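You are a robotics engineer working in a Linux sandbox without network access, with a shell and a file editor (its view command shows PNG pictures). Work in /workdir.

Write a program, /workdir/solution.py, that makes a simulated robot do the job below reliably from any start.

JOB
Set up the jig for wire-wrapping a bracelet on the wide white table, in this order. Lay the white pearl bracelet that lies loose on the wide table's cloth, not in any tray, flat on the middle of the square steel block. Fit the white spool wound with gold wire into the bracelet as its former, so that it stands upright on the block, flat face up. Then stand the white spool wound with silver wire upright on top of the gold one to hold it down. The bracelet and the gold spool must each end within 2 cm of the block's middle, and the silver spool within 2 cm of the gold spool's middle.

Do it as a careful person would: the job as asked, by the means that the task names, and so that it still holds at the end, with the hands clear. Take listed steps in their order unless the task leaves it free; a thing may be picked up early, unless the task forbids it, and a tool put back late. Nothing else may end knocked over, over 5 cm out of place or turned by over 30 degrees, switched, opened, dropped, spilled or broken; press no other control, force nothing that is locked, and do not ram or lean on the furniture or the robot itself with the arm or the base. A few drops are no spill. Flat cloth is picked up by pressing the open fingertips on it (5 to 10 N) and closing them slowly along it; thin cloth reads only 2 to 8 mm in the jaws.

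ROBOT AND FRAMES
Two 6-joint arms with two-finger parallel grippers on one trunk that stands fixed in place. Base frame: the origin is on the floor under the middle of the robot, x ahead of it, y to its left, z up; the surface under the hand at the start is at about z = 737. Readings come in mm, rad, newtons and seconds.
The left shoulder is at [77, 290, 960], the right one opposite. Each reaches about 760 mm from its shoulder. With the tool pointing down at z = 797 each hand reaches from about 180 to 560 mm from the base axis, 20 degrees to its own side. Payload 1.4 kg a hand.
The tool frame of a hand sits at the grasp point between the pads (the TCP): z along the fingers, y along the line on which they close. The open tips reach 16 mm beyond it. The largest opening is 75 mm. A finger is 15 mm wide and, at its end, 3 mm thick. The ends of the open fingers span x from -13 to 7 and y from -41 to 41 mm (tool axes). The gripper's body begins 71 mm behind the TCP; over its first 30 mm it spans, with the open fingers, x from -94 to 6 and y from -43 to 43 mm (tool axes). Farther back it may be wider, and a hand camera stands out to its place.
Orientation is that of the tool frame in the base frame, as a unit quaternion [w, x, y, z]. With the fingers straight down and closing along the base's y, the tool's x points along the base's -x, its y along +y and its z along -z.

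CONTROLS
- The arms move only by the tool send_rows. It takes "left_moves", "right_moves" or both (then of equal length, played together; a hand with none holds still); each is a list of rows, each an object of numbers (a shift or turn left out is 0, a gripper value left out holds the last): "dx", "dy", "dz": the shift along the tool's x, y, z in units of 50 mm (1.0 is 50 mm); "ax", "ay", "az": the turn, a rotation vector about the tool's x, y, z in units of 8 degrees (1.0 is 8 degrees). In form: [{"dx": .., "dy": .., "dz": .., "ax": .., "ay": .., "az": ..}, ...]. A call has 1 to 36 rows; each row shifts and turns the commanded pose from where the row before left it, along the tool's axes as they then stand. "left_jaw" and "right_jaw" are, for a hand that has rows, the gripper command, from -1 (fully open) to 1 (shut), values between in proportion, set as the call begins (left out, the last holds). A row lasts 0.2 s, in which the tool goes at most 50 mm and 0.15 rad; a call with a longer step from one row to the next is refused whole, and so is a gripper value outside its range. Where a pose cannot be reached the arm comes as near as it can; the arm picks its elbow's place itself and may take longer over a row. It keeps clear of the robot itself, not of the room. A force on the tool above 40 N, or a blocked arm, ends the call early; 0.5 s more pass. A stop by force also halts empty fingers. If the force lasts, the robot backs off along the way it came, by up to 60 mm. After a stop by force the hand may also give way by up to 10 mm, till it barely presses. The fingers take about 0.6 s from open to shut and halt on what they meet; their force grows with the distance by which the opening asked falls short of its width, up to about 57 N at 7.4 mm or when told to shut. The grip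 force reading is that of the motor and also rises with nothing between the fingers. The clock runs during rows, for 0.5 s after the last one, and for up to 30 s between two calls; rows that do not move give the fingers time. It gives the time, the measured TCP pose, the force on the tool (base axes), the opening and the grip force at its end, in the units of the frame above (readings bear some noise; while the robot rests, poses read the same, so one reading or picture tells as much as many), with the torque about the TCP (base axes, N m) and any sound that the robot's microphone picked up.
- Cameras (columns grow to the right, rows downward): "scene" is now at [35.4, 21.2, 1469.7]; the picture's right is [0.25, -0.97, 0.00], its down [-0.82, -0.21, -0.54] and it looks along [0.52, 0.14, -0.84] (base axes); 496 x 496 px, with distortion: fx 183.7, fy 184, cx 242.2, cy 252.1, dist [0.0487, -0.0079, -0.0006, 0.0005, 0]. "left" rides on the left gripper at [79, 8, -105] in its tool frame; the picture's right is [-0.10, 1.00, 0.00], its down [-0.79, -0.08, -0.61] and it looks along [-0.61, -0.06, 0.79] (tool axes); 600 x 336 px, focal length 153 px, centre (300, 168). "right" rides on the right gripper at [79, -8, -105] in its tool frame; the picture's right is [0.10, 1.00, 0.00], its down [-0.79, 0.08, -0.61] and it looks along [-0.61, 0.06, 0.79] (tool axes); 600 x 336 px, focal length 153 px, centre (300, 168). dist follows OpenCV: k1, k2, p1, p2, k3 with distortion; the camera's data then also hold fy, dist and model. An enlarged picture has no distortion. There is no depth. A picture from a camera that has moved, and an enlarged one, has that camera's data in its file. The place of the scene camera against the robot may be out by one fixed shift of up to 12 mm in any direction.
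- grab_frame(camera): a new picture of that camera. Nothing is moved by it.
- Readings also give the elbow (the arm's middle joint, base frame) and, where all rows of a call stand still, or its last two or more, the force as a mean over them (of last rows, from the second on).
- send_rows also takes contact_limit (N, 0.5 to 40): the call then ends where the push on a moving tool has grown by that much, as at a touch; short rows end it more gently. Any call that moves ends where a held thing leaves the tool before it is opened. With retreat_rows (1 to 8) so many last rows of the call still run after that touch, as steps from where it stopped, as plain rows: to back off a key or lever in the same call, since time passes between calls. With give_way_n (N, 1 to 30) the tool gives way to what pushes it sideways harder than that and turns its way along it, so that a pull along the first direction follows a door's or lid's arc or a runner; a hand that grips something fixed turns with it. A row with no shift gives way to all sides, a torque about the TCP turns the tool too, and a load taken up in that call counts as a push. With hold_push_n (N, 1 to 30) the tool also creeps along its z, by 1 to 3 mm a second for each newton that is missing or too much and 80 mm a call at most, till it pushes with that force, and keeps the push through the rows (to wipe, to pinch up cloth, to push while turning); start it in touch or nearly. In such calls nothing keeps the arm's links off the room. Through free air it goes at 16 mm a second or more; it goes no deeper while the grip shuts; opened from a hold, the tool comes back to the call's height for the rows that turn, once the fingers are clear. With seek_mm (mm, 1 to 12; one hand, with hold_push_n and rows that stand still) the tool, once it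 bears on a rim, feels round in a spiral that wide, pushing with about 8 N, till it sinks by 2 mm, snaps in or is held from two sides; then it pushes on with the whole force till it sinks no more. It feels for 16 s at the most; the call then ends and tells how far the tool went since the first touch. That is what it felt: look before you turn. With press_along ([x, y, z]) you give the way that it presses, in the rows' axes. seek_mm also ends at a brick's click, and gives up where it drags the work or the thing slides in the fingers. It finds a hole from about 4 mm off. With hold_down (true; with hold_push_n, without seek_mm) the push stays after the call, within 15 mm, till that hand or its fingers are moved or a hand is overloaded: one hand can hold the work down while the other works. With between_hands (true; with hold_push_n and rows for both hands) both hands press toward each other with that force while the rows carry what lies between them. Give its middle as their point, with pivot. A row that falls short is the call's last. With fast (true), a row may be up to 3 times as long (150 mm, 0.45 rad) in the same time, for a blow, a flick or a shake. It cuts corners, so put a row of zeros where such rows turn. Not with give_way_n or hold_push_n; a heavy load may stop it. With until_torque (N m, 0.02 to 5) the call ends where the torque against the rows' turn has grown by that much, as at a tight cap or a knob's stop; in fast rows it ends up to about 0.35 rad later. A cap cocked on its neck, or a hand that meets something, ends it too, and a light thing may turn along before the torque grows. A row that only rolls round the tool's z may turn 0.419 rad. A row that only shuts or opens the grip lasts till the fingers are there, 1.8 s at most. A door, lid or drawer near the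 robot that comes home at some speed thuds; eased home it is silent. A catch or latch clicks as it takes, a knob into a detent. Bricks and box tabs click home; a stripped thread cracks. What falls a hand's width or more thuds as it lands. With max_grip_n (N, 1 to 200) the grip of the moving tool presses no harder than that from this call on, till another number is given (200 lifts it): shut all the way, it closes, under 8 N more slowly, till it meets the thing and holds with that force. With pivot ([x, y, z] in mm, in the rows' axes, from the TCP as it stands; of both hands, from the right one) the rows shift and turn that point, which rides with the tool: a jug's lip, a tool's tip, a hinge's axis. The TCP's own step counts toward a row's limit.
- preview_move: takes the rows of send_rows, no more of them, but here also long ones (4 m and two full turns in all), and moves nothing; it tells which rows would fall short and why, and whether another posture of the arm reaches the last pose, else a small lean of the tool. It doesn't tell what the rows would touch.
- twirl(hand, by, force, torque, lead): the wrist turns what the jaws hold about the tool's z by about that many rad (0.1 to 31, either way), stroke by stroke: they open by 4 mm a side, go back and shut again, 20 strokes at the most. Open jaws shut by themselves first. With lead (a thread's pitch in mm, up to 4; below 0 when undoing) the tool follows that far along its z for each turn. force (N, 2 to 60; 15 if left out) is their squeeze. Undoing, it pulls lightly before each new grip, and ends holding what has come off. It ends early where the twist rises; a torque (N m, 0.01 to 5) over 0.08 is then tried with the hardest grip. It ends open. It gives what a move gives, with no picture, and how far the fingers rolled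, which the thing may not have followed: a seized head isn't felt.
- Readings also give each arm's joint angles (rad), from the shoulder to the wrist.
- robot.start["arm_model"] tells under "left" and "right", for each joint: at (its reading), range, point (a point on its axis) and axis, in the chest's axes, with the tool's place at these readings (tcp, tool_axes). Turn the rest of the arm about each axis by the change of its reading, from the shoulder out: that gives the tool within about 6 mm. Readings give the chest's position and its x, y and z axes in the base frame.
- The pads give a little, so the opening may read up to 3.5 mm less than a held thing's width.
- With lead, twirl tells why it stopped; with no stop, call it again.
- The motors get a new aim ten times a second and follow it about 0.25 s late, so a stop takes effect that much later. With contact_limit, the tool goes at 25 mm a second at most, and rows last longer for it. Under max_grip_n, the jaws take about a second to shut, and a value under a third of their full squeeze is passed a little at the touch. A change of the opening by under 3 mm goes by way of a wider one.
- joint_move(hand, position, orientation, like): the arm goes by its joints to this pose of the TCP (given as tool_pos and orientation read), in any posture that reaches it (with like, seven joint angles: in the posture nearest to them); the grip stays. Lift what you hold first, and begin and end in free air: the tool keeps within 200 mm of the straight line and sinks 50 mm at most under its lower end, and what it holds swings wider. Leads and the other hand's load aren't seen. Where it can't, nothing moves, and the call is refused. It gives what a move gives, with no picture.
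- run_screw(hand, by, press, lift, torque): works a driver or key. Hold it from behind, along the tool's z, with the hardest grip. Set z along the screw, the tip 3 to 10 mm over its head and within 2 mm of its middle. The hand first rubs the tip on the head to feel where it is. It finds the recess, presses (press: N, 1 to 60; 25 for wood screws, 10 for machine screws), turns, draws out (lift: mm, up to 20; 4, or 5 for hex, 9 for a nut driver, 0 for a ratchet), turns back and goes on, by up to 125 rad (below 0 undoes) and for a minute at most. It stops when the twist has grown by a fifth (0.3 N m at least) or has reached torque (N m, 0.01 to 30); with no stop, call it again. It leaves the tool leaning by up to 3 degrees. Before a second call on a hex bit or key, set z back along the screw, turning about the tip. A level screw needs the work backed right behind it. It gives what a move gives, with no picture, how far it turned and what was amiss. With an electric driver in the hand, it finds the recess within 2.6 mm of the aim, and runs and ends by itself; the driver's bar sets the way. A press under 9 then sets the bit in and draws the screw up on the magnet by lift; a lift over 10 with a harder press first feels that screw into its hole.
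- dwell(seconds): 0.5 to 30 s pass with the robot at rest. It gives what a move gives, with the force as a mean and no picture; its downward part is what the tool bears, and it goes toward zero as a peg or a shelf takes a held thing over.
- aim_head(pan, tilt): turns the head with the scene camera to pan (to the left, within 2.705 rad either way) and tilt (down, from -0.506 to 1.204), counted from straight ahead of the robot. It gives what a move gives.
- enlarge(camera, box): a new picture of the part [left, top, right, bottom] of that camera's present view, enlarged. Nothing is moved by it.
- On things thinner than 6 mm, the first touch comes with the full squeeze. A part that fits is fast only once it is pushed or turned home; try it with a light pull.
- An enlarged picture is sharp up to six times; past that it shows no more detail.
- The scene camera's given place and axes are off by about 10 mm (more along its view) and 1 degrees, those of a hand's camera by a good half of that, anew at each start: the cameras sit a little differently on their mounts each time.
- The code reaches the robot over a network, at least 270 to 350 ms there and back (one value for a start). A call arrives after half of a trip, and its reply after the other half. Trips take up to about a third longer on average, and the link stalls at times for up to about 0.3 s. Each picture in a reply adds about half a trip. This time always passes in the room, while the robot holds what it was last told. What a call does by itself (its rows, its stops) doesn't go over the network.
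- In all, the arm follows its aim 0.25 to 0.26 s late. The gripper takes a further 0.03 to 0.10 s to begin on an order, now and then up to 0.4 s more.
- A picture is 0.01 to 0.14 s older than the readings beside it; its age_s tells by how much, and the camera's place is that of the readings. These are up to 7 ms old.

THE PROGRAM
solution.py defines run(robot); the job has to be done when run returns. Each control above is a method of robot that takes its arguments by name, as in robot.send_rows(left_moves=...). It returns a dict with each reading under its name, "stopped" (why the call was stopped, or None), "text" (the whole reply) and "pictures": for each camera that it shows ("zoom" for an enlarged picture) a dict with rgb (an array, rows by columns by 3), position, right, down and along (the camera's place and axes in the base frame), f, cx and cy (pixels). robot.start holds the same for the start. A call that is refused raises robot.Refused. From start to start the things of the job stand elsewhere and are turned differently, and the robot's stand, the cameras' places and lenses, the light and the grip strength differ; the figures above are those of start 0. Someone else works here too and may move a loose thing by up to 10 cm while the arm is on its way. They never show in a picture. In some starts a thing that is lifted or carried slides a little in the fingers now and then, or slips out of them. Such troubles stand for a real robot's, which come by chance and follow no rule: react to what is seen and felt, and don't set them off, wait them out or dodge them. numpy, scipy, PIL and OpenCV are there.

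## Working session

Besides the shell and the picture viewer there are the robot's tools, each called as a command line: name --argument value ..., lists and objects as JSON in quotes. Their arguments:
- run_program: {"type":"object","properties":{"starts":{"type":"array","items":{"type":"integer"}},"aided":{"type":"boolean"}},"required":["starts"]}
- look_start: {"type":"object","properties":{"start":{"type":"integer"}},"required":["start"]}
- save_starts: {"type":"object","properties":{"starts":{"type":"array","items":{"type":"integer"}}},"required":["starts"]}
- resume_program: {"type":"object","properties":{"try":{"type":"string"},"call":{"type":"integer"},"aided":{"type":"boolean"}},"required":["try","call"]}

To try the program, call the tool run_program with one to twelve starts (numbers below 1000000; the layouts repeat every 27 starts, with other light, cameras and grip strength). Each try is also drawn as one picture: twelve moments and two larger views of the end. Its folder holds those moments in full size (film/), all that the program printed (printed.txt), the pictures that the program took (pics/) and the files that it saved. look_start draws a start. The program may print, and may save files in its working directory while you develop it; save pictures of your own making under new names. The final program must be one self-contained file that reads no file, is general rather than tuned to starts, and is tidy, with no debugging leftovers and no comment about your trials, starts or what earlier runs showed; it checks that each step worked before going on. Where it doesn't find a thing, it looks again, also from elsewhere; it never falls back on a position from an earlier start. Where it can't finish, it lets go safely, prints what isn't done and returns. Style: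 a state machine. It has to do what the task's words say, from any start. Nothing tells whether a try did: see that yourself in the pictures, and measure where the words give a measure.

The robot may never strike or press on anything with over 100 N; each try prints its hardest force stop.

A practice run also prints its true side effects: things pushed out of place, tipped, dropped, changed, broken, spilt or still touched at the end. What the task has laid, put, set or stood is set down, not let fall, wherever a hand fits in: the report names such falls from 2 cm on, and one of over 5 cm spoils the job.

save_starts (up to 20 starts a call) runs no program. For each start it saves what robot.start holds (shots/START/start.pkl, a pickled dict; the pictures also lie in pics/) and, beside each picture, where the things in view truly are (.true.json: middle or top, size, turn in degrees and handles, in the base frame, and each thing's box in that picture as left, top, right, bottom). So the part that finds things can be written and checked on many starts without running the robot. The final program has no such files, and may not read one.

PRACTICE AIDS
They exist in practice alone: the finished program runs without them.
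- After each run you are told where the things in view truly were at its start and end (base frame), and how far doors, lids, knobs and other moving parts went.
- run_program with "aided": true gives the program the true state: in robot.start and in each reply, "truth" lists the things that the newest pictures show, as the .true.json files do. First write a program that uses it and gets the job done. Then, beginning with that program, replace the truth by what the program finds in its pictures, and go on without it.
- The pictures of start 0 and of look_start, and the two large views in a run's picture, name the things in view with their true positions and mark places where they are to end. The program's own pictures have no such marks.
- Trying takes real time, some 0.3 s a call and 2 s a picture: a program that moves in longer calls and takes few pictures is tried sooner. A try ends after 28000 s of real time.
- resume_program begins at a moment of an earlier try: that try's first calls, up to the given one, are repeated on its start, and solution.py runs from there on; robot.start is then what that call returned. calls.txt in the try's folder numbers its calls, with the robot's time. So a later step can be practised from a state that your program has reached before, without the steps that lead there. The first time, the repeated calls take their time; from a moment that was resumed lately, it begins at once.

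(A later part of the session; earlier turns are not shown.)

```bash
cd /workdir && ls && wc -l src/*.py && cat build.sh && cat src/a_head.py src/b_shapes.py
```

```text
F.sh
bak
build.sh
core.py
dbg.py
fing.py
fing2.py
ins.py
kin0.py
kin1.py
kin2.py
kin3.py
kin4.py
kin5.py
kin6.py
lags.py
lib0.py
mo.py
mont.py
pics
plot.py
pr_lib.py
pr_play.py
pr_press.py
pr_tw.py
probe1.py
probe2.py
res.py
runs
shots
show.py
slips.py
sm.py
solution.py
src
start0
t1.py
t2.py
t3.py
t4.py
t5.py
t6.py
t_dims.py
t_hand.py
t_mount.py
t_scene.py
t_tilt.py
tab.py
tr.py
v
view1.py
view2.py
yaws.py
   85 src/a_head.py
  205 src/b_shapes.py
  238 src/c_vision.py
  201 src/d_hand.py
  192 src/e_plan.py
  506 src/f_job.py
   91 src/z_dev.py
 1518 total
#!/bin/bash
cd /workdir; cat src/[a-f]_*.py > core.py
if [ "$1" = final ]; then cp core.py solution.py; else cat core.py src/z_dev.py > solution.py; fi
"""Sets up the wire-wrapping jig: bracelet on the block, gold spool in it, silver spool on top.

The scene camera tells roughly where the things are. Each hand then measures them with its own
camera, by fitting their outlines to the edges in enlarged pictures, and steers the held thing
onto its seat by what it sees of both. Lengths are in mm and angles in rad.
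"""
from collections import namedtuple
from contextlib import suppress
from copy import copy

import cv2
import numpy as np
from scipy.spatial.transform import Rotation

UP = np.array([0.0, 0.0, 1.0])
TABLE_Z = 745.0


# ---------------------------------------------------------------- geometry

def turn(vector):
    """The rotation matrix of a rotation vector."""
    return Rotation.from_rotvec(vector).as_matrix()


def turn_vector(matrix):
    return Rotation.from_matrix(matrix).as_rotvec()


def unit(v):
    return v / np.maximum(np.linalg.norm(v, axis=-1, keepdims=True), 1e-9)


def flat(v):
    return v * np.array([1.0, 1.0, 0.0])


def length(v):
    return float(np.linalg.norm(v))


def tipping(a, b):
    """The shortest rotation vector that takes direction a to direction b."""
    axis = np.cross(a, b)
    return unit(axis) * np.arctan2(length(axis), a @ b)


def angle(a, b):
    return length(tipping(a, b))


class Pose:
    """A place p and an orientation R."""

    def __init__(self, p, R=None):
        self.p = np.array(p, float)
        self.R = np.eye(3) if R is None else R

    def __matmul__(self, other):
        return Pose(self.outward(other.p), self.R @ other.R)

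    def inverse(self):
        return Pose(-self.p @ self.R, self.R.T)

    def outward(self, points):
        return points @ self.R.T + self.p

    def inward(self, points):
        return (points - self.p) @ self.R

    def shifted(self, by):
        return Pose(self.p + by, self.R)

    def with_axis(self, axis):
        return self.turned(tipping(self.axis, axis), self.p)

    def turned(self, vector, about):
        R = turn(vector)
        return Pose(about + R @ (self.p - about), R @ self.R)

    @property
    def axis(self):
        return self.R[:, 2]


# ---------------------------------------------------------------- shapes
# A shape's origin is the middle of its underside. Its outline is a set of edge samples: a point,
# a tangent that keeps the inside on the viewer's left, the picture channel in which the edge
# shows, and whether that channel rises (+1) or falls (-1) outward (0: either way).

LIGHT, GOLD = 0, 1
Outline = namedtuple("Outline", "points tangents channel sign")


def samples(points, tangents, channel, sign):
    count = len(points)
    return Outline(points, tangents, np.full(count, channel), np.full(count, sign))


def joined(parts):
    return Outline(*(np.concatenate(column) for column in zip(*parts)))


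def chosen(outline, keep):
    return Outline(*(column[keep] for column in outline))


def circle(radius, z, count, start=0.0, span=2 * np.pi):
    """Points and tangents of a level arc."""
    angles = start + span * (np.arange(count) + 0.5) / count
    cos, sin = np.cos(angles), np.sin(angles)
    return np.c_[radius * cos, radius * sin, np.full(count, z)], np.c_[-sin, cos, 0 * cos]


def line(a, b, count):
    a, b = np.array(a, float), np.array(b, float)
    share = (np.arange(count)[:, None] + 0.5) / count
    return a + share * (b - a), np.tile(unit(b - a), (count, 1))


def behind_cylinder(points, eye, radius, low, high):
    """Which points an upright cylinder round the z axis hides from the eye."""
    ray = unit(eye - points)
    rise = np.where(np.abs(ray[:, 2]) < 1e-6, 1e-6, ray[:, 2])
    ends = np.sort([(low - points[:, 2]) / rise, (high - points[:, 2]) / rise], axis=0)
    first = np.maximum(ends[0], 0.0)
    nearest = -np.sum(flat(points) * ray, axis=1) / (np.sum(flat(ray) ** 2, axis=1) + 1e-9)
    inside = points + ray * np.clip(nearest, first, np.maximum(first, ends[1]))[:, None]
    return (ends[1] > first) & (np.linalg.norm(flat(inside), axis=1) < radius)


class Round:
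    """A shape that is round as seen from above."""

    def spans(self, points, margin):
        return np.linalg.norm(flat(points), axis=1) < self.radius + margin


class Bracelet(Round):
    """A ring of 26 beads, every fifth one golden."""

    height, radius, string, bead = 8.0, 37.0, 33.2, 3.7
    face = height / 2
    turns = np.radians(np.arange(0, 360, 5))
    least_quality, swell = (0.19, 0.33), 0.3
    beads = circle(string, face, 26)[0]
    golden = np.arange(26) % 5 == 0

    def hides(self, points, eye, margin=0.0):
        ray = unit(eye - points)
        to_bead = self.beads[None] - points[:, None]
        ahead = np.einsum("pbk,pk->pb", to_bead, ray)
        aside = np.sum(to_bead ** 2, axis=2) - ahead ** 2
        return np.any((ahead > 0) & (aside < (self.bead + margin) ** 2), axis=1)

    def outline(self, eye, coarse):
        rim, along = circle(self.bead, 0.0, 14)
        parts = []
        for middle, golden in zip(self.beads, self.golden):
            if golden or not coarse:
                toward = unit(eye - middle)
                right = unit(np.cross(UP, toward))
                axes = np.array([right, np.cross(toward, right), toward])
                parts.append(samples(middle + rim @ axes, along @ axes, GOLD if golden else LIGHT, -1))
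        outline = joined(parts)
        lifted = outline.points + 0.5 * unit(eye - outline.points)
        return chosen(outline, ~self.hides(lifted, eye))

    def score(self, plan, yaw):
        beads = self.beads @ turn(UP * yaw).T
        plain = np.vstack([beads[~self.golden], circle(20, 0, 6)[0], circle(46, 0, 10)[0]])
        return plan.mean("gold", beads[self.golden]) - 1.5 * plan.mean("gold", plain)


class Spool(Round):
    """Two white flanges with wire between them and a dark hole down the middle."""

    height, radius, flange, wire, hole = 26.0, 27.9, 2.2, 24.5, 4.6
    face = height
    turns = [0.0]
    least_quality, swell = (0.2, 0.33), 0.01

    def __init__(self, golden):
        self.golden = golden

    def hides(self, points, eye, margin=0.0):
        return (behind_cylinder(points, eye, self.wire + margin, 0.0, self.height)
                | behind_cylinder(points, eye, self.radius + margin, -margin, self.flange)
                | behind_cylinder(points, eye, self.radius + margin,
                                  self.height - self.flange, self.height + margin))

    def near_arc(self, eye, radius, z, count):
        half = np.arccos(min(radius / max(length(flat(eye)), 1e-6), 0.9))
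        return circle(radius, z, count, np.arctan2(eye[1], eye[0]) - half, 2 * half)

    def outline(self, eye, coarse):
        under_top = self.height - self.flange
        away = np.arctan2(-eye[1], -eye[0])
        wire_edge = (GOLD, -1) if self.golden else (LIGHT, 0)
        foot = self.near_arc(eye, self.wire, self.flange, 30)
        left, right = flat(self.near_arc(eye, self.wire, 0.0, 200)[0][[0, -1]])
        below_top = self.near_arc(eye, self.radius, under_top, 30)
        parts = [samples(*circle(self.hole, self.height, 24), LIGHT, 1),
                 samples(*circle(self.radius, self.height, 36, away - 1.7, 3.4), LIGHT, 0),
                 samples(*below_top, *((GOLD, 1) if self.golden else (LIGHT, -1))),
                 samples(*foot, *wire_edge),
                 samples(*line(left + UP * under_top, left + UP * self.flange, 12), *wire_edge),
                 samples(*line(right + UP * self.flange, right + UP * under_top, 12), *wire_edge)]
        if not coarse:
            parts.append(samples(*self.near_arc(eye, self.radius, 0.0, 30), LIGHT, -1))
        outline = joined(parts)
        lifted = outline.points + 0.3 * unit(eye - outline.points)
        return chosen(outline, ~self.hides(lifted, eye, -0.1))

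    def band(self, eye):
        """Points on the part of the wire that faces the eye and is not hidden."""
        points = np.vstack([self.near_arc(eye, self.wire, z, 12)[0][2:-2] for z in (5, 8, 11, 14)])
        return points[~self.hides(points + 4 * unit(eye - points), eye)]

    def score(self, plan, yaw):
        face = np.vstack([circle(11, 0, 12)[0], circle(19, 0, 16)[0]])
        depth = plan.mean("light", face) - plan.mean("light", circle(2, 0, 4)[0])
        return (0.5 * np.minimum(depth, 1.2) + 0.6 * plan.edges(*circle(self.radius, 0, 48))
                - plan.mean("colour", face) - plan.mean("rough", face))


class Block:
    """The square steel block."""

    height, radius, half = 20.0, 71.0, 49.6
    face = height
    turns = np.radians(np.arange(0, 90, 5))
    least_quality, swell = (0.38, 0.42), 0.01
    corners = half * np.array([[1, -1, 0], [1, 1, 0], [-1, 1, 0], [-1, -1, 0]], float)

    def spans(self, points, margin):
        return np.abs(flat(points)).max(axis=1) < self.half + margin

    def sides(self):
        return zip(self.corners, np.roll(self.corners, -1, axis=0))

    def outline(self, eye, coarse):
        top = UP * (self.height - 0.4)
        facing = [eye @ unit(a + b) > self.half + 5 for a, b in self.sides()]
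        parts = []
        for i, (a, b) in enumerate(self.sides()):
            parts.append(samples(*line(a + top, b + top, 24), LIGHT, 0))
            if facing[i] and not coarse:
                parts.append(samples(*line(a, b, 12), LIGHT, 0))
            if facing[i] != facing[i - 1]:
                parts.append(samples(*line(a, a + top, 5), LIGHT, 0))
        return joined(parts)

    def score(self, plan, yaw):
        R = turn(UP * yaw)
        sides = [plan.edges(*line(R @ a, R @ b, 16)) for a, b in self.sides()]
        face = np.vstack([circle(42, 0, 12)[0], circle(56, 0, 12)[0]])
        return (np.mean(sides, axis=0) + np.min(sides, axis=0)) / 2 - plan.mean("colour", face)


class Fingers:
    """The two fingers at some opening, in the tool frame."""

    swell = 0.01
    # One finger as seen from the hand's camera; y is counted from its gripping face.
    contour = np.array([[-80, 4, -60], [-3.8, 0, 16.5], [7, 0, 16], [7.6, 2, 15.2],
                        [10, 6.2, -14.2], [10.9, 24.9, -60], [5, 40, -75]])

    def __init__(self, opening):
        one = self.contour + [0, opening / 2, 0]
        self.both = [one, (one * [1, -1, 1])[::-1]]

    def outline(self, eye, coarse):
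        parts = []
        for contour in self.both:
            for a, b in zip(contour, contour[1:]):
                points, tangents = line(a, b, int(length(b - a) / 2) + 4)
                parts.append(chosen(samples(points, -tangents, LIGHT, 1), points[:, 2] > -12))
        return joined(parts)

    def bulk(self):
        """Points on the fingers, the gripper's body and its camera, and the room that each needs."""
        edges = [line(a, b, 8)[0] for contour in self.both for a, b in zip(contour, contour[1:])]
        body = [line([x, -55, -71], [x, 55, -71], 8)[0] for x in (-94, -44, 6)]
        camera = [line([79 + x, -20, z - 105], [79 + x, 20, z - 105], 3)[0]
                  for x, z in ((16, 0), (0, 16), (12, -16))]
        points = np.vstack(edges + body + camera)
        return points, np.clip(0.25 * (8 - points[:, 2]), -2.0, 8.0)
```

```bash
cd /workdir && cat src/c_vision.py
```

```text
# ---------------------------------------------------------------- vision

Fit = namedtuple("Fit", "pose quality seen")


def blurred(image, sigma):
    return cv2.GaussianBlur(image, (0, 0), sigma)


def sampled(image, pixels):
    """The image's values at pixel places given as rows by columns by 2."""
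    return cv2.remap(image, pixels.astype(np.float32), None, cv2.INTER_LINEAR,
                     borderMode=cv2.BORDER_REPLICATE)


def camera_pose(picture):
    axes = np.array([picture["right"], picture["down"], picture["along"]]).T
    return Pose(picture["position"], Rotation.from_matrix(axes).as_matrix())


def box_round(picture, camera, point, radius):
    """The part of a camera's plain picture that shows a ball of this radius round a point."""
    size = np.array(picture["rgb"].shape[1::-1], float)
    local = camera.inward(point)
    depth = max(local[2], 40.0)
    middle = np.array([picture["cx"], picture["cy"]]) + picture["f"] * local[:2] / depth
    half = size / 2 * np.clip(2 * picture["f"] * radius / depth / size[1], 1 / 6, 0.9)
    middle = np.clip(middle, half, size - half)
    return [int(round(v)) for v in np.r_[middle - half, middle + half]]


class View:
    """One picture without distortion, with its camera and the channels used for fitting."""

    def __init__(self, picture):
        self.camera = camera_pose(picture)
        self.f = picture["f"]
        self.middle = np.array([picture["cx"], picture["cy"]])
        rgb = blurred(picture["rgb"].astype(np.float32), 0.8)
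        grey = rgb.mean(axis=2)
        tint = np.ptp(rgb, axis=2) / (grey + 1)
        white = (tint <= np.quantile(tint, 0.6)) & (grey >= np.quantile(grey, 0.3))
        if white.any():
            cast = np.median(rgb[white], axis=0) + 1
            rgb *= cast.mean() / cast
        red, blue = rgb[..., 0], rgb[..., 2]
        self.light = np.log(grey + 15)
        self.gold = np.clip((red - blue) / (red + blue + 25) / 0.4, 0, 1)
        self.colour = np.clip(np.ptp(rgb, axis=2) / (grey + 25) / 0.5 - 0.2, 0, 1)
        self.blind = np.ones(grey.shape, np.uint8)
        self.blind[3:-3, 3:-3] = 0

    def project(self, points):
        local = self.camera.inward(points)
        return self.middle + self.f * local[..., :2] / np.maximum(local[..., 2:], 1.0)

    def scale(self, point):
        """Pixels to the mm at a point."""
        return self.f / max(self.camera.inward(point)[2], 30.0)

    def blank(self, polygon, margin):
        """Leaves out the part of the picture that a polygon in space covers."""
        corners = [np.round(self.project(polygon)).astype(np.int32)]
        cv2.fillPoly(self.blind, corners, 1)
        cv2.polylines(self.blind, corners, True, 1, int(2 * margin * self.scale(polygon[2])) + 1)

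    def blank_thing(self, shape, pose):
        rims = pose.outward(np.vstack([circle(shape.radius, z, 24)[0] for z in (0, shape.height)]))
        hull = cv2.convexHull(self.project(rims).astype(np.float32), returnPoints=False)
        self.blank(rims[hull.ravel()], 0.8)

    def shows(self, pixels):
        rows, columns = self.blind.shape
        x, y = np.clip(np.round(pixels), 0, [columns - 1, rows - 1]).astype(int).T
        return self.blind[y, x] == 0

    def wire_matches(self, spool, pose):
        """Whether the wire of a spool at this pose is in sight and of that spool's colour."""
        pixels = self.project(pose.outward(spool.band(pose.inward(self.camera.p))))
        pixels = pixels[self.shows(pixels)]
        return len(pixels) > 3 and (np.median(sampled(self.gold, pixels[None])) > 0.35) == spool.golden

    def edges_near(self, pixels, normals, outline, reach, grain):
        """How far along each normal the best edge lies (pixels), and how clear it is (0 to 1)."""
        step = grain / 2
        offsets = step * np.arange(-np.ceil(reach / step) - 2, np.ceil(reach / step) + 3)
        across = pixels[:, None] + offsets[None, :, None] * normals[:, None]
        aside = grain * normals[:, None, ::-1] * [1, -1]
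        light, gold = (sum(sampled(image, across + k * aside) for k in (-1, 0, 1)) / 3
                       for image in (self.light, self.gold))
        profile = np.where(outline.channel[:, None] == GOLD, 0.4 * gold, light)
        slope = profile[:, 2:] - profile[:, :-2]
        sign = outline.sign[:, None]
        slope = np.where(sign == 0, np.abs(slope), sign * slope)
        before, here, after = slope[:, :-2], slope[:, 1:-1], slope[:, 2:]
        offsets = offsets[2:-2]
        clear = np.where((here >= before) & (here > after) & (here > 0),
                         here / (np.abs(here) + 0.03), 0.0)
        best = np.argmax(clear * np.exp(-0.7 * (offsets / reach) ** 2), axis=1)
        at = np.arange(len(best)), best
        bend = np.minimum(before[at] - 2 * here[at] + after[at], -1e-6)
        return offsets[best] + step * np.clip((before[at] - after[at]) / (2 * bend), -1, 1), clear[at]


class Plan:
    """A picture redrawn as seen from straight above a level plane."""

    cell = 1.5

    def __init__(self, view, middle, extent):
        x, y = (np.arange(-half, half, self.cell) for half in np.broadcast_to(extent, 2))
        self.places = middle + np.stack([*np.meshgrid(x, y), np.zeros((len(y), len(x)))], axis=-1)
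        pixels = view.project(self.places)
        self.shown = view.shows(pixels.reshape(-1, 2)).reshape(pixels.shape[:2])
        soften = max(0.3, 0.3 * self.cell * view.scale(middle))
        light, gold, colour = (sampled(blurred(image, soften), pixels)
                               for image in (view.light, view.gold, view.colour))
        dy, dx = np.gradient(light)
        steep = dx * dx + dy * dy
        weight = self.shown / (steep + 0.02 ** 2)
        maps = {"light": light, "gold": blurred(gold * self.shown, 0.7), "colour": colour,
                "rough": steep / (steep + 0.1 ** 2) * self.shown,
                "straight": 1.5 * blurred((dx * dx - dy * dy) * weight, 1.2),
                "slanted": 1.5 * blurred(2 * dx * dy * weight, 1.2)}
        self.border = int(75 / self.cell)
        self.maps = {name: np.pad(image.astype(np.float32), self.border, mode="edge")
                     for name, image in maps.items()}

    def mean(self, name, offsets, weights=None):
        """For each place, the mean of a map over the points at these offsets from it."""
        rows, columns = self.shown.shape
        total = np.zeros((rows, columns), np.float32)
        cells = np.round(offsets[:, :2] / self.cell).astype(int) + self.border
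        for i, (x, y) in enumerate(cells):
            part = self.maps[name][y:y + rows, x:x + columns]
            total += part if weights is None else np.float32(weights[i]) * part
        return total / len(cells)

    def edges(self, offsets, tangents):
        """For each place, how well the edges at these offsets follow the tangents."""
        x, y = tangents[:, 0], tangents[:, 1]
        return self.mean("straight", offsets, y * y - x * x) - self.mean("slanted", offsets, 2 * x * y)


def candidates(view, shape, around, extent, axis, depths, count=4):
    """The likeliest poses of a shape with this axis within extent of a place, best first."""
    frame = Pose(around + UP * shape.height / 2 - axis * shape.height / 2, turn(tipping(UP, axis)))
    view = copy(view)
    view.camera = frame.inverse() @ view.camera
    found = []
    for depth in depths if unit(view.camera.p - UP * shape.face)[2] > 0.1 else ():
        middle = view.camera.p + depth * (UP * shape.face - view.camera.p)
        plan = Plan(view, middle, np.add(extent, shape.radius))
        scores = np.array([shape.score(plan, yaw) for yaw in shape.turns])
        best = scores.max(axis=0)
        peaks = best >= cv2.dilate(best, np.ones((15, 15)))
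        peaks &= np.all(np.abs(plan.places - middle)[..., :2] <= extent, axis=-1) & (best > 0.05)
        for y, x in sorted(np.argwhere(peaks), key=lambda at: -best[tuple(at)])[:count]:
            yaw = shape.turns[scores[:, y, x].argmax()]
            found.append((best[y, x], Pose(plan.places[y, x] - UP * shape.face, turn(UP * yaw))))
    return [frame @ pose for _, pose in sorted(found, key=lambda pair: -pair[0])[:count]]


def fit(view, shape, guess, spread=20.0, lean=0.05, covers=(), reaches=(6, 4, 2.5, 1.5, 1, 0.8, 0.8)):
    """Moves a guessed pose till the shape's outline lies on the picture's edges.

    spread and lean tell how far the place and the axis may be off; covers are other things, as
    (shape, pose), that may hide parts of it. The quality is the share of the outline in sight that
    has found a clear edge, and seen is the share that is in sight.
    """
    pose, eye, swell = guess, view.camera.p, np.zeros(2)
    firmness = 1 / np.r_[np.broadcast_to(spread, 3), np.broadcast_to(lean, 3), shape.swell, shape.swell]
    if np.ndim(lean) == 0:
        firmness[5] = 1.0
    for reach in reaches:
        scale = view.scale(pose.p)
        grain = max(1.0, 0.3 * scale)
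        outline = shape.outline(pose.inward(eye), reach > 2)
        points = pose.outward(outline.points)
        keep = view.shows(view.project(points))
        for other, place in covers:
            keep &= ~other.hides(place.inward(points), place.inward(eye), 0.7)
        if keep.sum() < 12:
            return Fit(guess, 0.0, 0.0)
        outline, points = chosen(outline, keep), points[keep]
        pixels = view.project(points)
        along = unit(view.project(points + 0.1 * outline.tangents @ pose.R.T) - pixels)
        normals = along[:, ::-1] * [-1, 1]
        local = view.camera.inward(points)
        swelling = np.eye(2)[outline.channel] * view.f / local[:, 2:]
        pixels += normals * (swelling @ swell)[:, None]
        reach = max(reach * scale, 1.5)
        gaps, clear = view.edges_near(pixels, normals, outline, reach, grain)

        slant = -np.sum(normals * local[:, :2], axis=1) / local[:, 2]
        pull = (np.c_[normals, slant] * view.f / local[:, 2:]) @ view.camera.R.T
        effect = np.c_[pull, np.cross(points - pose.p, pull), swelling]
        strayed = np.r_[pose.p - guess.p, turn_vector(pose.R @ guess.R.T), swell]
        noise, left = reach / 3, gaps
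        for loosened in (3, 2, 1, 1):
            weights = clear ** 2 / (1 + (left / (loosened * noise)) ** 2) ** 2
            weights *= 60 / len(gaps) / noise ** 2
            step = np.linalg.solve(effect.T @ (weights[:, None] * effect) + np.diag(firmness ** 2),
                                   effect.T @ (weights * gaps) - firmness ** 2 * strayed)
            left = gaps - effect @ step
        pose, swell = Pose(pose.p + step[:3], turn(step[3:6]) @ pose.R), swell + step[6:]
    quality = np.mean(clear * np.exp(-(left / max(0.4 * scale, 0.7)) ** 2))
    return Fit(pose, float(quality), float(keep.mean()))


def is_clear(view, shape, found):
    if found.quality < shape.least_quality or found.seen < 0.3:
        return False
    return not isinstance(shape, Spool) or view.wire_matches(shape, found.pose)


def best_of(fits):
    return max(filter(None, fits), key=lambda found: found.quality, default=None)


def find(view, shape, around, extent, axes, depths=(1.0,), spread=15.0, lean=0.05, covers=()):
    """The best clear fit of a shape within extent of a place, about one of these axes, or None."""
    fits = [fit(view, shape, guess, spread, lean, covers)
            for axis in axes for guess in candidates(view, shape, around, extent, axis, depths)]
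    return best_of(found for found in fits if is_clear(view, shape, found))


def refit(view, shape, guess, spread, lean, covers=()):
    """The clear fit of a shape that is about where it is guessed to be, or None."""
    found = fit(view, shape, guess, spread, lean, covers)
    return found if is_clear(view, shape, found) else None


def leaning(by, count):
    """Axes that lean by an angle, all round the upright."""
    return [turn(by * along) @ UP for along in circle(1.0, 0.0, count)[1]]
```

```bash
cd /workdir && cat src/d_hand.py src/e_plan.py
```

```text
# ---------------------------------------------------------------- one arm with its hand and camera

FULL_OPENING = 75.0
WRIST = np.array([-44.0, 0.0, -166.3])   # where the last two joint axes cross, in the tool frame
WRIST_LINK = 74.0                        # from there back to the wrist's pitch axis
SHOULDER_OFFSET = 20.0                   # from the shoulder's upright axis to its pitch axis
EASY_SPAN, FULL_SPAN = 500.0, 513.0      # shoulder to wrist: planned for, and the most to be used
EASY_ROLL = 1.88
# How far the command lies below the tool when the tool begins to sink, may bear on something,
# and surely presses on it.
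SINKING_LAG, BEARING_LAG, PRESSING_LAG = 1.0, 7.0, 12.0


class Setback(Exception):
    """A step did not work out."""


def tool_axes(heading, tilt, up=UP):
    """The fingers point down, leaning by tilt toward the heading, and close along a level line."""
    return (turn(tipping(UP, up)) @ turn(UP * heading) @ turn([0, -tilt, 0])
            @ np.diag([-1.0, 1.0, -1.0]))


def rows_between(start, end, step):
    """Equal rows, in the units of send_rows, from one commanded pose to another."""
    spin = turn_vector(start.R.T @ end.R)
    count = int(max(1, np.ceil(length(end.p - start.p) / step), np.ceil(length(spin) / 0.1)))
    rows = []
    for i in range(count):
        shift = (end.p - start.p) / count @ start.R @ turn(spin * i / count)
        values = np.r_[shift / 50, np.degrees(spin / count) / 8]
        rows.append(dict(zip(("dx", "dy", "dz", "ax", "ay", "az"), map(float, values))))
    return rows


class Hand:
    def __init__(self, robot, side):
        self.robot, self.side = robot, side
        model = robot.start["arm_model"][side]
        self.shoulder = np.add(robot.start["chest position"],
                               [*model["point"][0][:2], model["point"][1][2]])
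        self.home = Pose(self.shoulder + [270, np.sign(self.shoulder[1]) * 100, 40], tool_axes(0, 0))
        self.read(robot.start)
        self.command = self.pose
        self.plain_picture = robot.start["pictures"][side]
        self.told_mount = self.pose.inverse() @ camera_pose(self.plain_picture)
        self.mount = self.told_mount
        self.calibrated = False
        self.up = UP           # the true upright, in the frame of this arm's readings
        self.table = TABLE_Z   # the table's height in that frame

    def read(self, reply):
        w, x, y, z = reply[self.side + "_orientation"]
        self.pose = Pose(reply[self.side + "_tool_pos"], Rotation.from_quat([x, y, z, w]).as_matrix())
        self.opening = reply[self.side + "_grip_width"]

    def from_true(self, pose):
        """A true pose as this arm's readings would give it."""
        return pose.turned(tipping(UP, self.up), pose.p).shifted(UP * (self.table - TABLE_Z))

    def to_true(self, pose):
        return pose.turned(tipping(self.up, UP), pose.p).shifted(UP * (TABLE_Z - self.table))

    # reach

    def heading(self, point):
        return np.arctan2(point[1] - self.shoulder[1], point[0] - self.shoulder[0])

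    def inward(self, point):
        return unit(flat(self.shoulder - point))

    def dipped(self, point, dip):
        """The axis of a thing at a point that leans toward the shoulder by an angle."""
        return unit(self.up + dip * self.inward(point))

    def wrist(self, pose):
        """For a tool pose: the wrist's pitch axis as a point, the arm's heading and the wrist's roll."""
        crossing = pose.outward(WRIST)
        outward = unit(flat(crossing - self.shoulder))
        ahead, upward = unit(np.array([pose.axis @ outward, pose.axis[2]]))
        across = (ahead * UP - upward * outward) @ pose.R
        return (crossing - WRIST_LINK * (ahead * outward + upward * UP), outward,
                np.arctan2(across[1], -across[0]))

    def span(self, pose):
        """How far the arm must stretch from shoulder to wrist for a tool pose."""
        point, outward, _ = self.wrist(pose)
        return length(point - self.shoulder - SHOULDER_OFFSET * outward)

    def overreach(self, pose):
        """By about how many mm a tool pose lies beyond what the arm does with ease."""
        roll = self.wrist(pose)[2]
        return max(0.0, self.span(pose) - EASY_SPAN) + 200 * max(0.0, abs(roll) - EASY_ROLL)

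    def drawn_in(self, pose, span=EASY_SPAN):
        """The pose, moved toward the robot as far as the arm's length asks."""
        inward = self.inward(pose.p)
        for _ in range(200):
            if self.span(pose) <= span:
                break
            pose = pose.shifted(2 * inward)
        return pose

    # motion

    def move(self, *poses, step=30.0, **options):
        """Commands the tool through these poses and lets it come to rest."""
        rows, last = [], self.command
        for pose in poses:
            rows += rows_between(last, pose, step)
            last = pose
        rows.append({"dx": 0.0})
        for first in range(0, len(rows), 36):
            reply = self.robot.send_rows(**{self.side + "_moves": rows[first:first + 36]}, **options)
            self.read(reply)
            if reply["stopped"] or "out of reach" in reply["text"]:
                self.command = self.pose
                raise Setback(f"the {self.side} arm stopped: {reply['stopped'] or 'out of reach'}")
        self.command = last

    def set_opening(self, opening, force=200):
        jaw = float(np.clip(1 - 2 * opening / FULL_OPENING, -1, 1))
        self.move(self.command, self.command, self.command,
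                  max_grip_n=force, **{self.side + "_jaw": jaw})

    def rise(self, height):
        """Goes straight up till the tool is at that height."""
        if self.pose.p[2] < height:
            raised = Pose([*self.command.p[:2], height], self.command.R)
            self.move(self.drawn_in(raised, FULL_SPAN - 3), step=15.0)

    def go_home(self):
        if length(self.command.p - self.home.p) > 1:
            self.rise(TABLE_Z + 130)
            self.move(self.home, step=40.0)

    # Fine moves. The joints stick whenever they turn back, so each way is left to a single joint:
    # down to the shoulder, left and right to the base, in and out to the wrist's pitch.

    def slope(self, point):
        """By how much the wrist's pitch lowers a point of the tool frame for each mm inward."""
        pivot, outward, _ = self.wrist(self.pose)
        lever = self.pose.outward(point) - pivot
        return lever @ outward / -lever[2]

    def nudge(self, point, by=np.zeros(3), down=0.0):
        """Shifts a point of the tool frame by a level vector, and lowers it."""
        pivot, outward, _ = self.wrist(self.command)
        across, place = np.cross(UP, outward), self.command.outward(point)
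        reach = (place - self.shoulder) @ outward
        if down > 0:
            down += max(0.0, SINKING_LAG - self.lag())
        self.move(self.command.turned(by @ outward / (place - pivot)[2] * across, pivot)
                  .turned(down / reach * across, self.shoulder + SHOULDER_OFFSET * outward)
                  .turned(by @ across / reach * UP, self.shoulder), step=4.0)

    def lag(self):
        """How far the tool is above its command."""
        return self.pose.p[2] - self.command.p[2]

    def relax(self):
        """Takes the strain out of the joints, so that the tool does not spring when it comes free."""
        self.move(self.pose)

    def steer(self, point, goal, within):
        """Brings a point of the tool frame down to a goal or a few mm below, by the readings."""
        outward = -self.inward(goal)
        drift = (self.shoulder - goal)[2] / length(flat(self.shoulder - goal))
        for _ in range(9):
            wanted = goal - self.pose.outward(point)
            excess = self.slope(point) * (wanted @ outward) - wanted[2]
            down = max(1.2, excess - 1.5) if excess > 0 and self.lag() < PRESSING_LAG else 0.0
            if not down and length(flat(wanted)) < within:
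                return
            self.nudge(point, flat(wanted) + drift * max(0.0, down - 1.2) * outward, down)

    # sight

    def look(self, point, radius, mask_fingers=True):
        """An enlarged view round a point; it also renews the tool's pose."""
        box = box_round(self.plain_picture, self.pose @ self.mount, point, radius)
        view = View(self.robot.enlarge(camera=self.side, box=box)["pictures"]["zoom"])
        self.pose = view.camera @ self.told_mount.inverse()
        view.camera = self.pose @ self.mount
        if mask_fingers:
            for finger in Fingers(self.opening).both:
                view.blank(self.pose.outward(finger), 1.5)
        return view

    def calibrate(self):
        """Finds where the camera truly sits against the open fingers."""
        view = self.look(self.pose.outward(np.array([0.0, 0.0, 8.0])), 42.0, mask_fingers=False)
        fits = [fit(view, Fingers(self.opening), self.pose.shifted(depth * view.camera.axis),
                    10.0, np.full(3, 0.004), reaches=(10, 7, 5, 3, 2, 1, 0.8, 0.8))
                for depth in (-14, 0, 14)]
        best = best_of(fits)
        if best.quality > 0.55:
            self.mount = best.pose.inverse() @ view.camera
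            self.calibrated = True


# ---------------------------------------------------------------- the things and where they are

# The part of the table that the hands can reach, in four tiles: their middles and half sizes.
TILES = np.array([[x, y, TABLE_Z] for x in (355.0, 625.0) for y in (-140.0, 140.0)])
TILE_EXTENT = (145.0, 170.0)

# How a kind of thing is held: the height on the thing and the possible distances from its middle
# at which the pads go, how far along the fingers it then lies, the least and the best tilt of the
# fingers, the opening to come down with and the heights of that descent's stages, the openings
# that mean it is held, and the squeeze.
Grip = namedtuple("Grip", "height sides depth least_tilt best_tilt opening stages held force")
BRACELET_GRIP = Grip(4.0, (-33.0, 33.0), 12.6, -0.35, -0.07, 26.0, (20.0, 11.0, -0.5), (3.0, 12.0), 20)
SPOOL_GRIP = Grip(25.0, (0.0,), 6.5, 0.07, 0.21, FULL_OPENING, (18.0, 1.5), (44.0, 60.0), 20)


class Thing:
    def __init__(self, name, shape, grip=None, seat=None, seat_level=0.0, dip=0.0):
        self.name, self.shape, self.grip = name, shape, grip
        self.seat = seat              # the thing that it is to be centred on
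        self.seat_level = seat_level  # height of its underside over the table once it is there
        self.dip = dip                # how far it leans toward the robot as it is put there
        self.level = 0.0              # that height at present
        self.seen = None              # its pose, as the scene camera would give it
        self.by_scene = False         # that pose came from the scene camera itself
        self.placed = False
        self.disturbed = False        # it may lie aslant, or on something
        self.lost = True              # it was not where it was last looked for


class Layout:
    """What is known of the things on the table."""

    def __init__(self):
        self.block = Thing("steel block", Block())
        self.bracelet = Thing("bracelet", Bracelet(), BRACELET_GRIP, self.block, Block.height)
        self.gold = Thing("gold spool", Spool(True), SPOOL_GRIP, self.bracelet, Block.height, dip=0.15)
        self.silver = Thing("silver spool", Spool(False), SPOOL_GRIP, self.bracelet,
                            Block.height + Spool.height)
        self.steps = [self.bracelet, self.gold, self.silver]
        self.things = [self.block] + self.steps
        self.scene_errors = []   # where hands found things, less where the scene camera put them
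        self.doubtful = False    # the stack may have been knocked since it was last measured

    def scene_error(self):
        return np.median(self.scene_errors, axis=0) if self.scene_errors else np.zeros(3)

    def pose(self, thing):
        return Pose(flat(thing.seen.p + self.scene_error()) + UP * (TABLE_Z + thing.level), thing.seen.R)

    def note(self, thing, pose):
        thing.seen, thing.by_scene, thing.lost = Pose(pose.p - self.scene_error(), pose.R), False, False

    def note_from_scene(self, thing, pose):
        thing.seen, thing.by_scene, thing.lost, thing.level = pose, not thing.disturbed, False, 0.0
        if thing.disturbed:
            thing.level = self.ground(thing)

    def ground(self, thing):
        """How high over the table a thing comes to rest where it is."""
        return float(self.relief(thing, 0.0)(self.pose(thing).p[None])[0])

    def stack(self):
        return [self.block] + [step for step in self.steps if step.placed]

    def pending(self):
        return [step for step in self.steps if not step.placed]

    def undo(self, thing):
        """Counts a thing of the stack, and all that rests on it, as still to be placed."""
        stack = self.stack()
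        for step in stack[max(1, stack.index(thing)):]:
            step.placed, step.disturbed = False, True

    def to_survey(self):
        """The things that are lost, or lie loose on the table and so may have been moved."""
        loose = self.pending() + ([] if self.bracelet.placed else [self.block])
        return [thing for thing in self.things if thing.lost or (thing in loose and not thing.disturbed)]

    def in_the_way(self):
        """The highest thing that lies on the block or on the thing whose turn it is, or None."""
        def apart(one, other):
            return length(flat(self.pose(one).p - self.pose(other).p))
        first, *later = self.pending()
        return max((thing for thing in later
                    if thing.disturbed and (apart(thing, self.block) < 72 or apart(thing, first) < 57)),
                   key=lambda thing: thing.level, default=None)

    def note_first_sight(self, thing, pose):
        """Takes note of a thing that a hand has found, and of the stack if the thing is part of it.

        Unless the thing has moved, this also tells the scene camera's error.
        """
        shift = flat(pose.p - self.pose(thing).p)
        stack = self.stack() if thing in self.stack() else []
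        poses = {other: self.pose(other).shifted(shift) for other in stack} | {thing: pose}
        if thing.by_scene and length(shift) < (20 if len(self.scene_errors) > 1 else 45):
            self.scene_errors.append(flat(pose.p - thing.seen.p))
        for other, place in poses.items():
            self.note(other, place)

    def fault(self, poses):
        """The lowest thing of the stack that, by these measured poses, is not as the job asks."""
        most_aside = {self.bracelet: 16.0 if len(poses) > 2 else 12.0, self.gold: 4.0, self.silver: 12.0}
        for thing in self.stack():
            if thing in poses and not poses[thing]:
                return thing
            if thing in poses and thing.seat:
                on_seat = poses[thing.seat].inverse() @ poses[thing]
                above = on_seat.p[2] - (thing.seat_level - thing.seat.level)
                if (length(flat(on_seat.p)) > most_aside[thing] or abs(above) > 5.0
                        or angle(on_seat.axis, UP) > 0.085):
                    return thing
        return None

    def relief(self, without, margin):
        """A function that tells how high the other things rise over the table at or near points."""
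        others = [(other.shape, self.pose(other)) for other in self.things if other is not without]

        def heights(points):
            return np.max([shape.spans(pose.inward(flat(points) + UP * pose.p[2]), margin)
                           * (pose.p[2] - TABLE_Z + shape.height) for shape, pose in others], axis=0)
        return heights

    def free_spot(self, thing):
        """A roomy place on the bare table for a thing, near to both hands."""
        others = [(other.shape, self.pose(other).p) for other in self.things if other is not thing]
        nearest = min(self.pose(other).p[0] for other in self.things)
        grid = [np.array([x, y, TABLE_Z]) for x in np.arange(min(nearest, 440), 580, 15.0)
                for y in np.arange(-150, 151, 15.0)]

        def merit(spot):
            room = min(length(flat(spot - place)) - shape.radius for shape, place in others)
            return min(room, 75) - 0.15 * np.hypot(spot[0], abs(spot[1]) + 300)
        return max(grid, key=merit)


# ---------------------------------------------------------------- how a thing is taken

SWINGS = np.radians([0, -25, 25, -50, 50, -75, 75, -90, 90, -98, 98, -106, 106, -114, 114])
TWIST_RANGE = 0.33   # a thing that is put down leaning is also turned by up to this, either way


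class Stance:
    """A hand at a thing: its fingers tilted, swung from the arm's heading, and to one side."""

    def __init__(self, hand, grip, tilt, swing, side):
        self.hand, self.grip, self.tilt, self.swing, self.side = hand, grip, tilt, swing, side
        along = np.clip(1 + 9 * tilt, -2.5, 4.3) if side else -1.0
        self.pad = np.array([along, 0.0, grip.depth])   # where the thing lies on the pads

    def pose(self, place):
        """The tool's pose at a thing that has this pose."""
        R = tool_axes(self.hand.heading(place.p) + self.swing, self.tilt, place.axis)
        return Pose(place.p + self.grip.height * place.axis + self.side * R[:, 1] - R @ self.pad, R)


class Planner:
    """Weighs tool poses at a thing by the arm's reach and the room round the hand."""

    def __init__(self, layout, thing):
        self.grip = thing.grip
        self.heights = layout.relief(thing, 7.0)
        self.bulk, self.room = Fingers(thing.grip.opening).bulk()

    def strain(self, hand, pose):
        """By about how many mm a tool pose lacks reach or room."""
        points = hand.to_true(pose).outward(self.bulk)
        crowding = np.max(TABLE_Z + self.heights(points) + self.room - points[:, 2])
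        return hand.overreach(pose.shifted(UP * 15)) + max(0.0, crowding)

    def best(self, hand, source, goal, dip):
        """The cost and the stance of the easiest way to move the thing between two poses."""
        source, goal = hand.from_true(source), hand.from_true(goal).with_axis(hand.dipped(goal.p, dip))
        grip, best = self.grip, (np.inf, None)
        options = [(abs(tilt - grip.best_tilt) + 0.03 * abs(swing), tilt, swing, side)
                   for tilt in np.arange(grip.least_tilt, 0.92, 0.035)
                   for swing in SWINGS for side in grip.sides]
        for cost, *manner in sorted(options):
            if cost > best[0]:
                break
            stance = Stance(hand, grip, *manner)
            for place in (goal, source):
                if cost < best[0]:
                    cost += 0.05 * self.strain(hand, stance.pose(place))
            if dip and cost < best[0]:
                twisted = [stance.pose(goal).turned(way * TWIST_RANGE * goal.axis, goal.p) for way in (-1, 1)]
                cost += 0.05 * max(map(hand.overreach, twisted))
            if cost < best[0]:
                best = cost, stance
        return best
```

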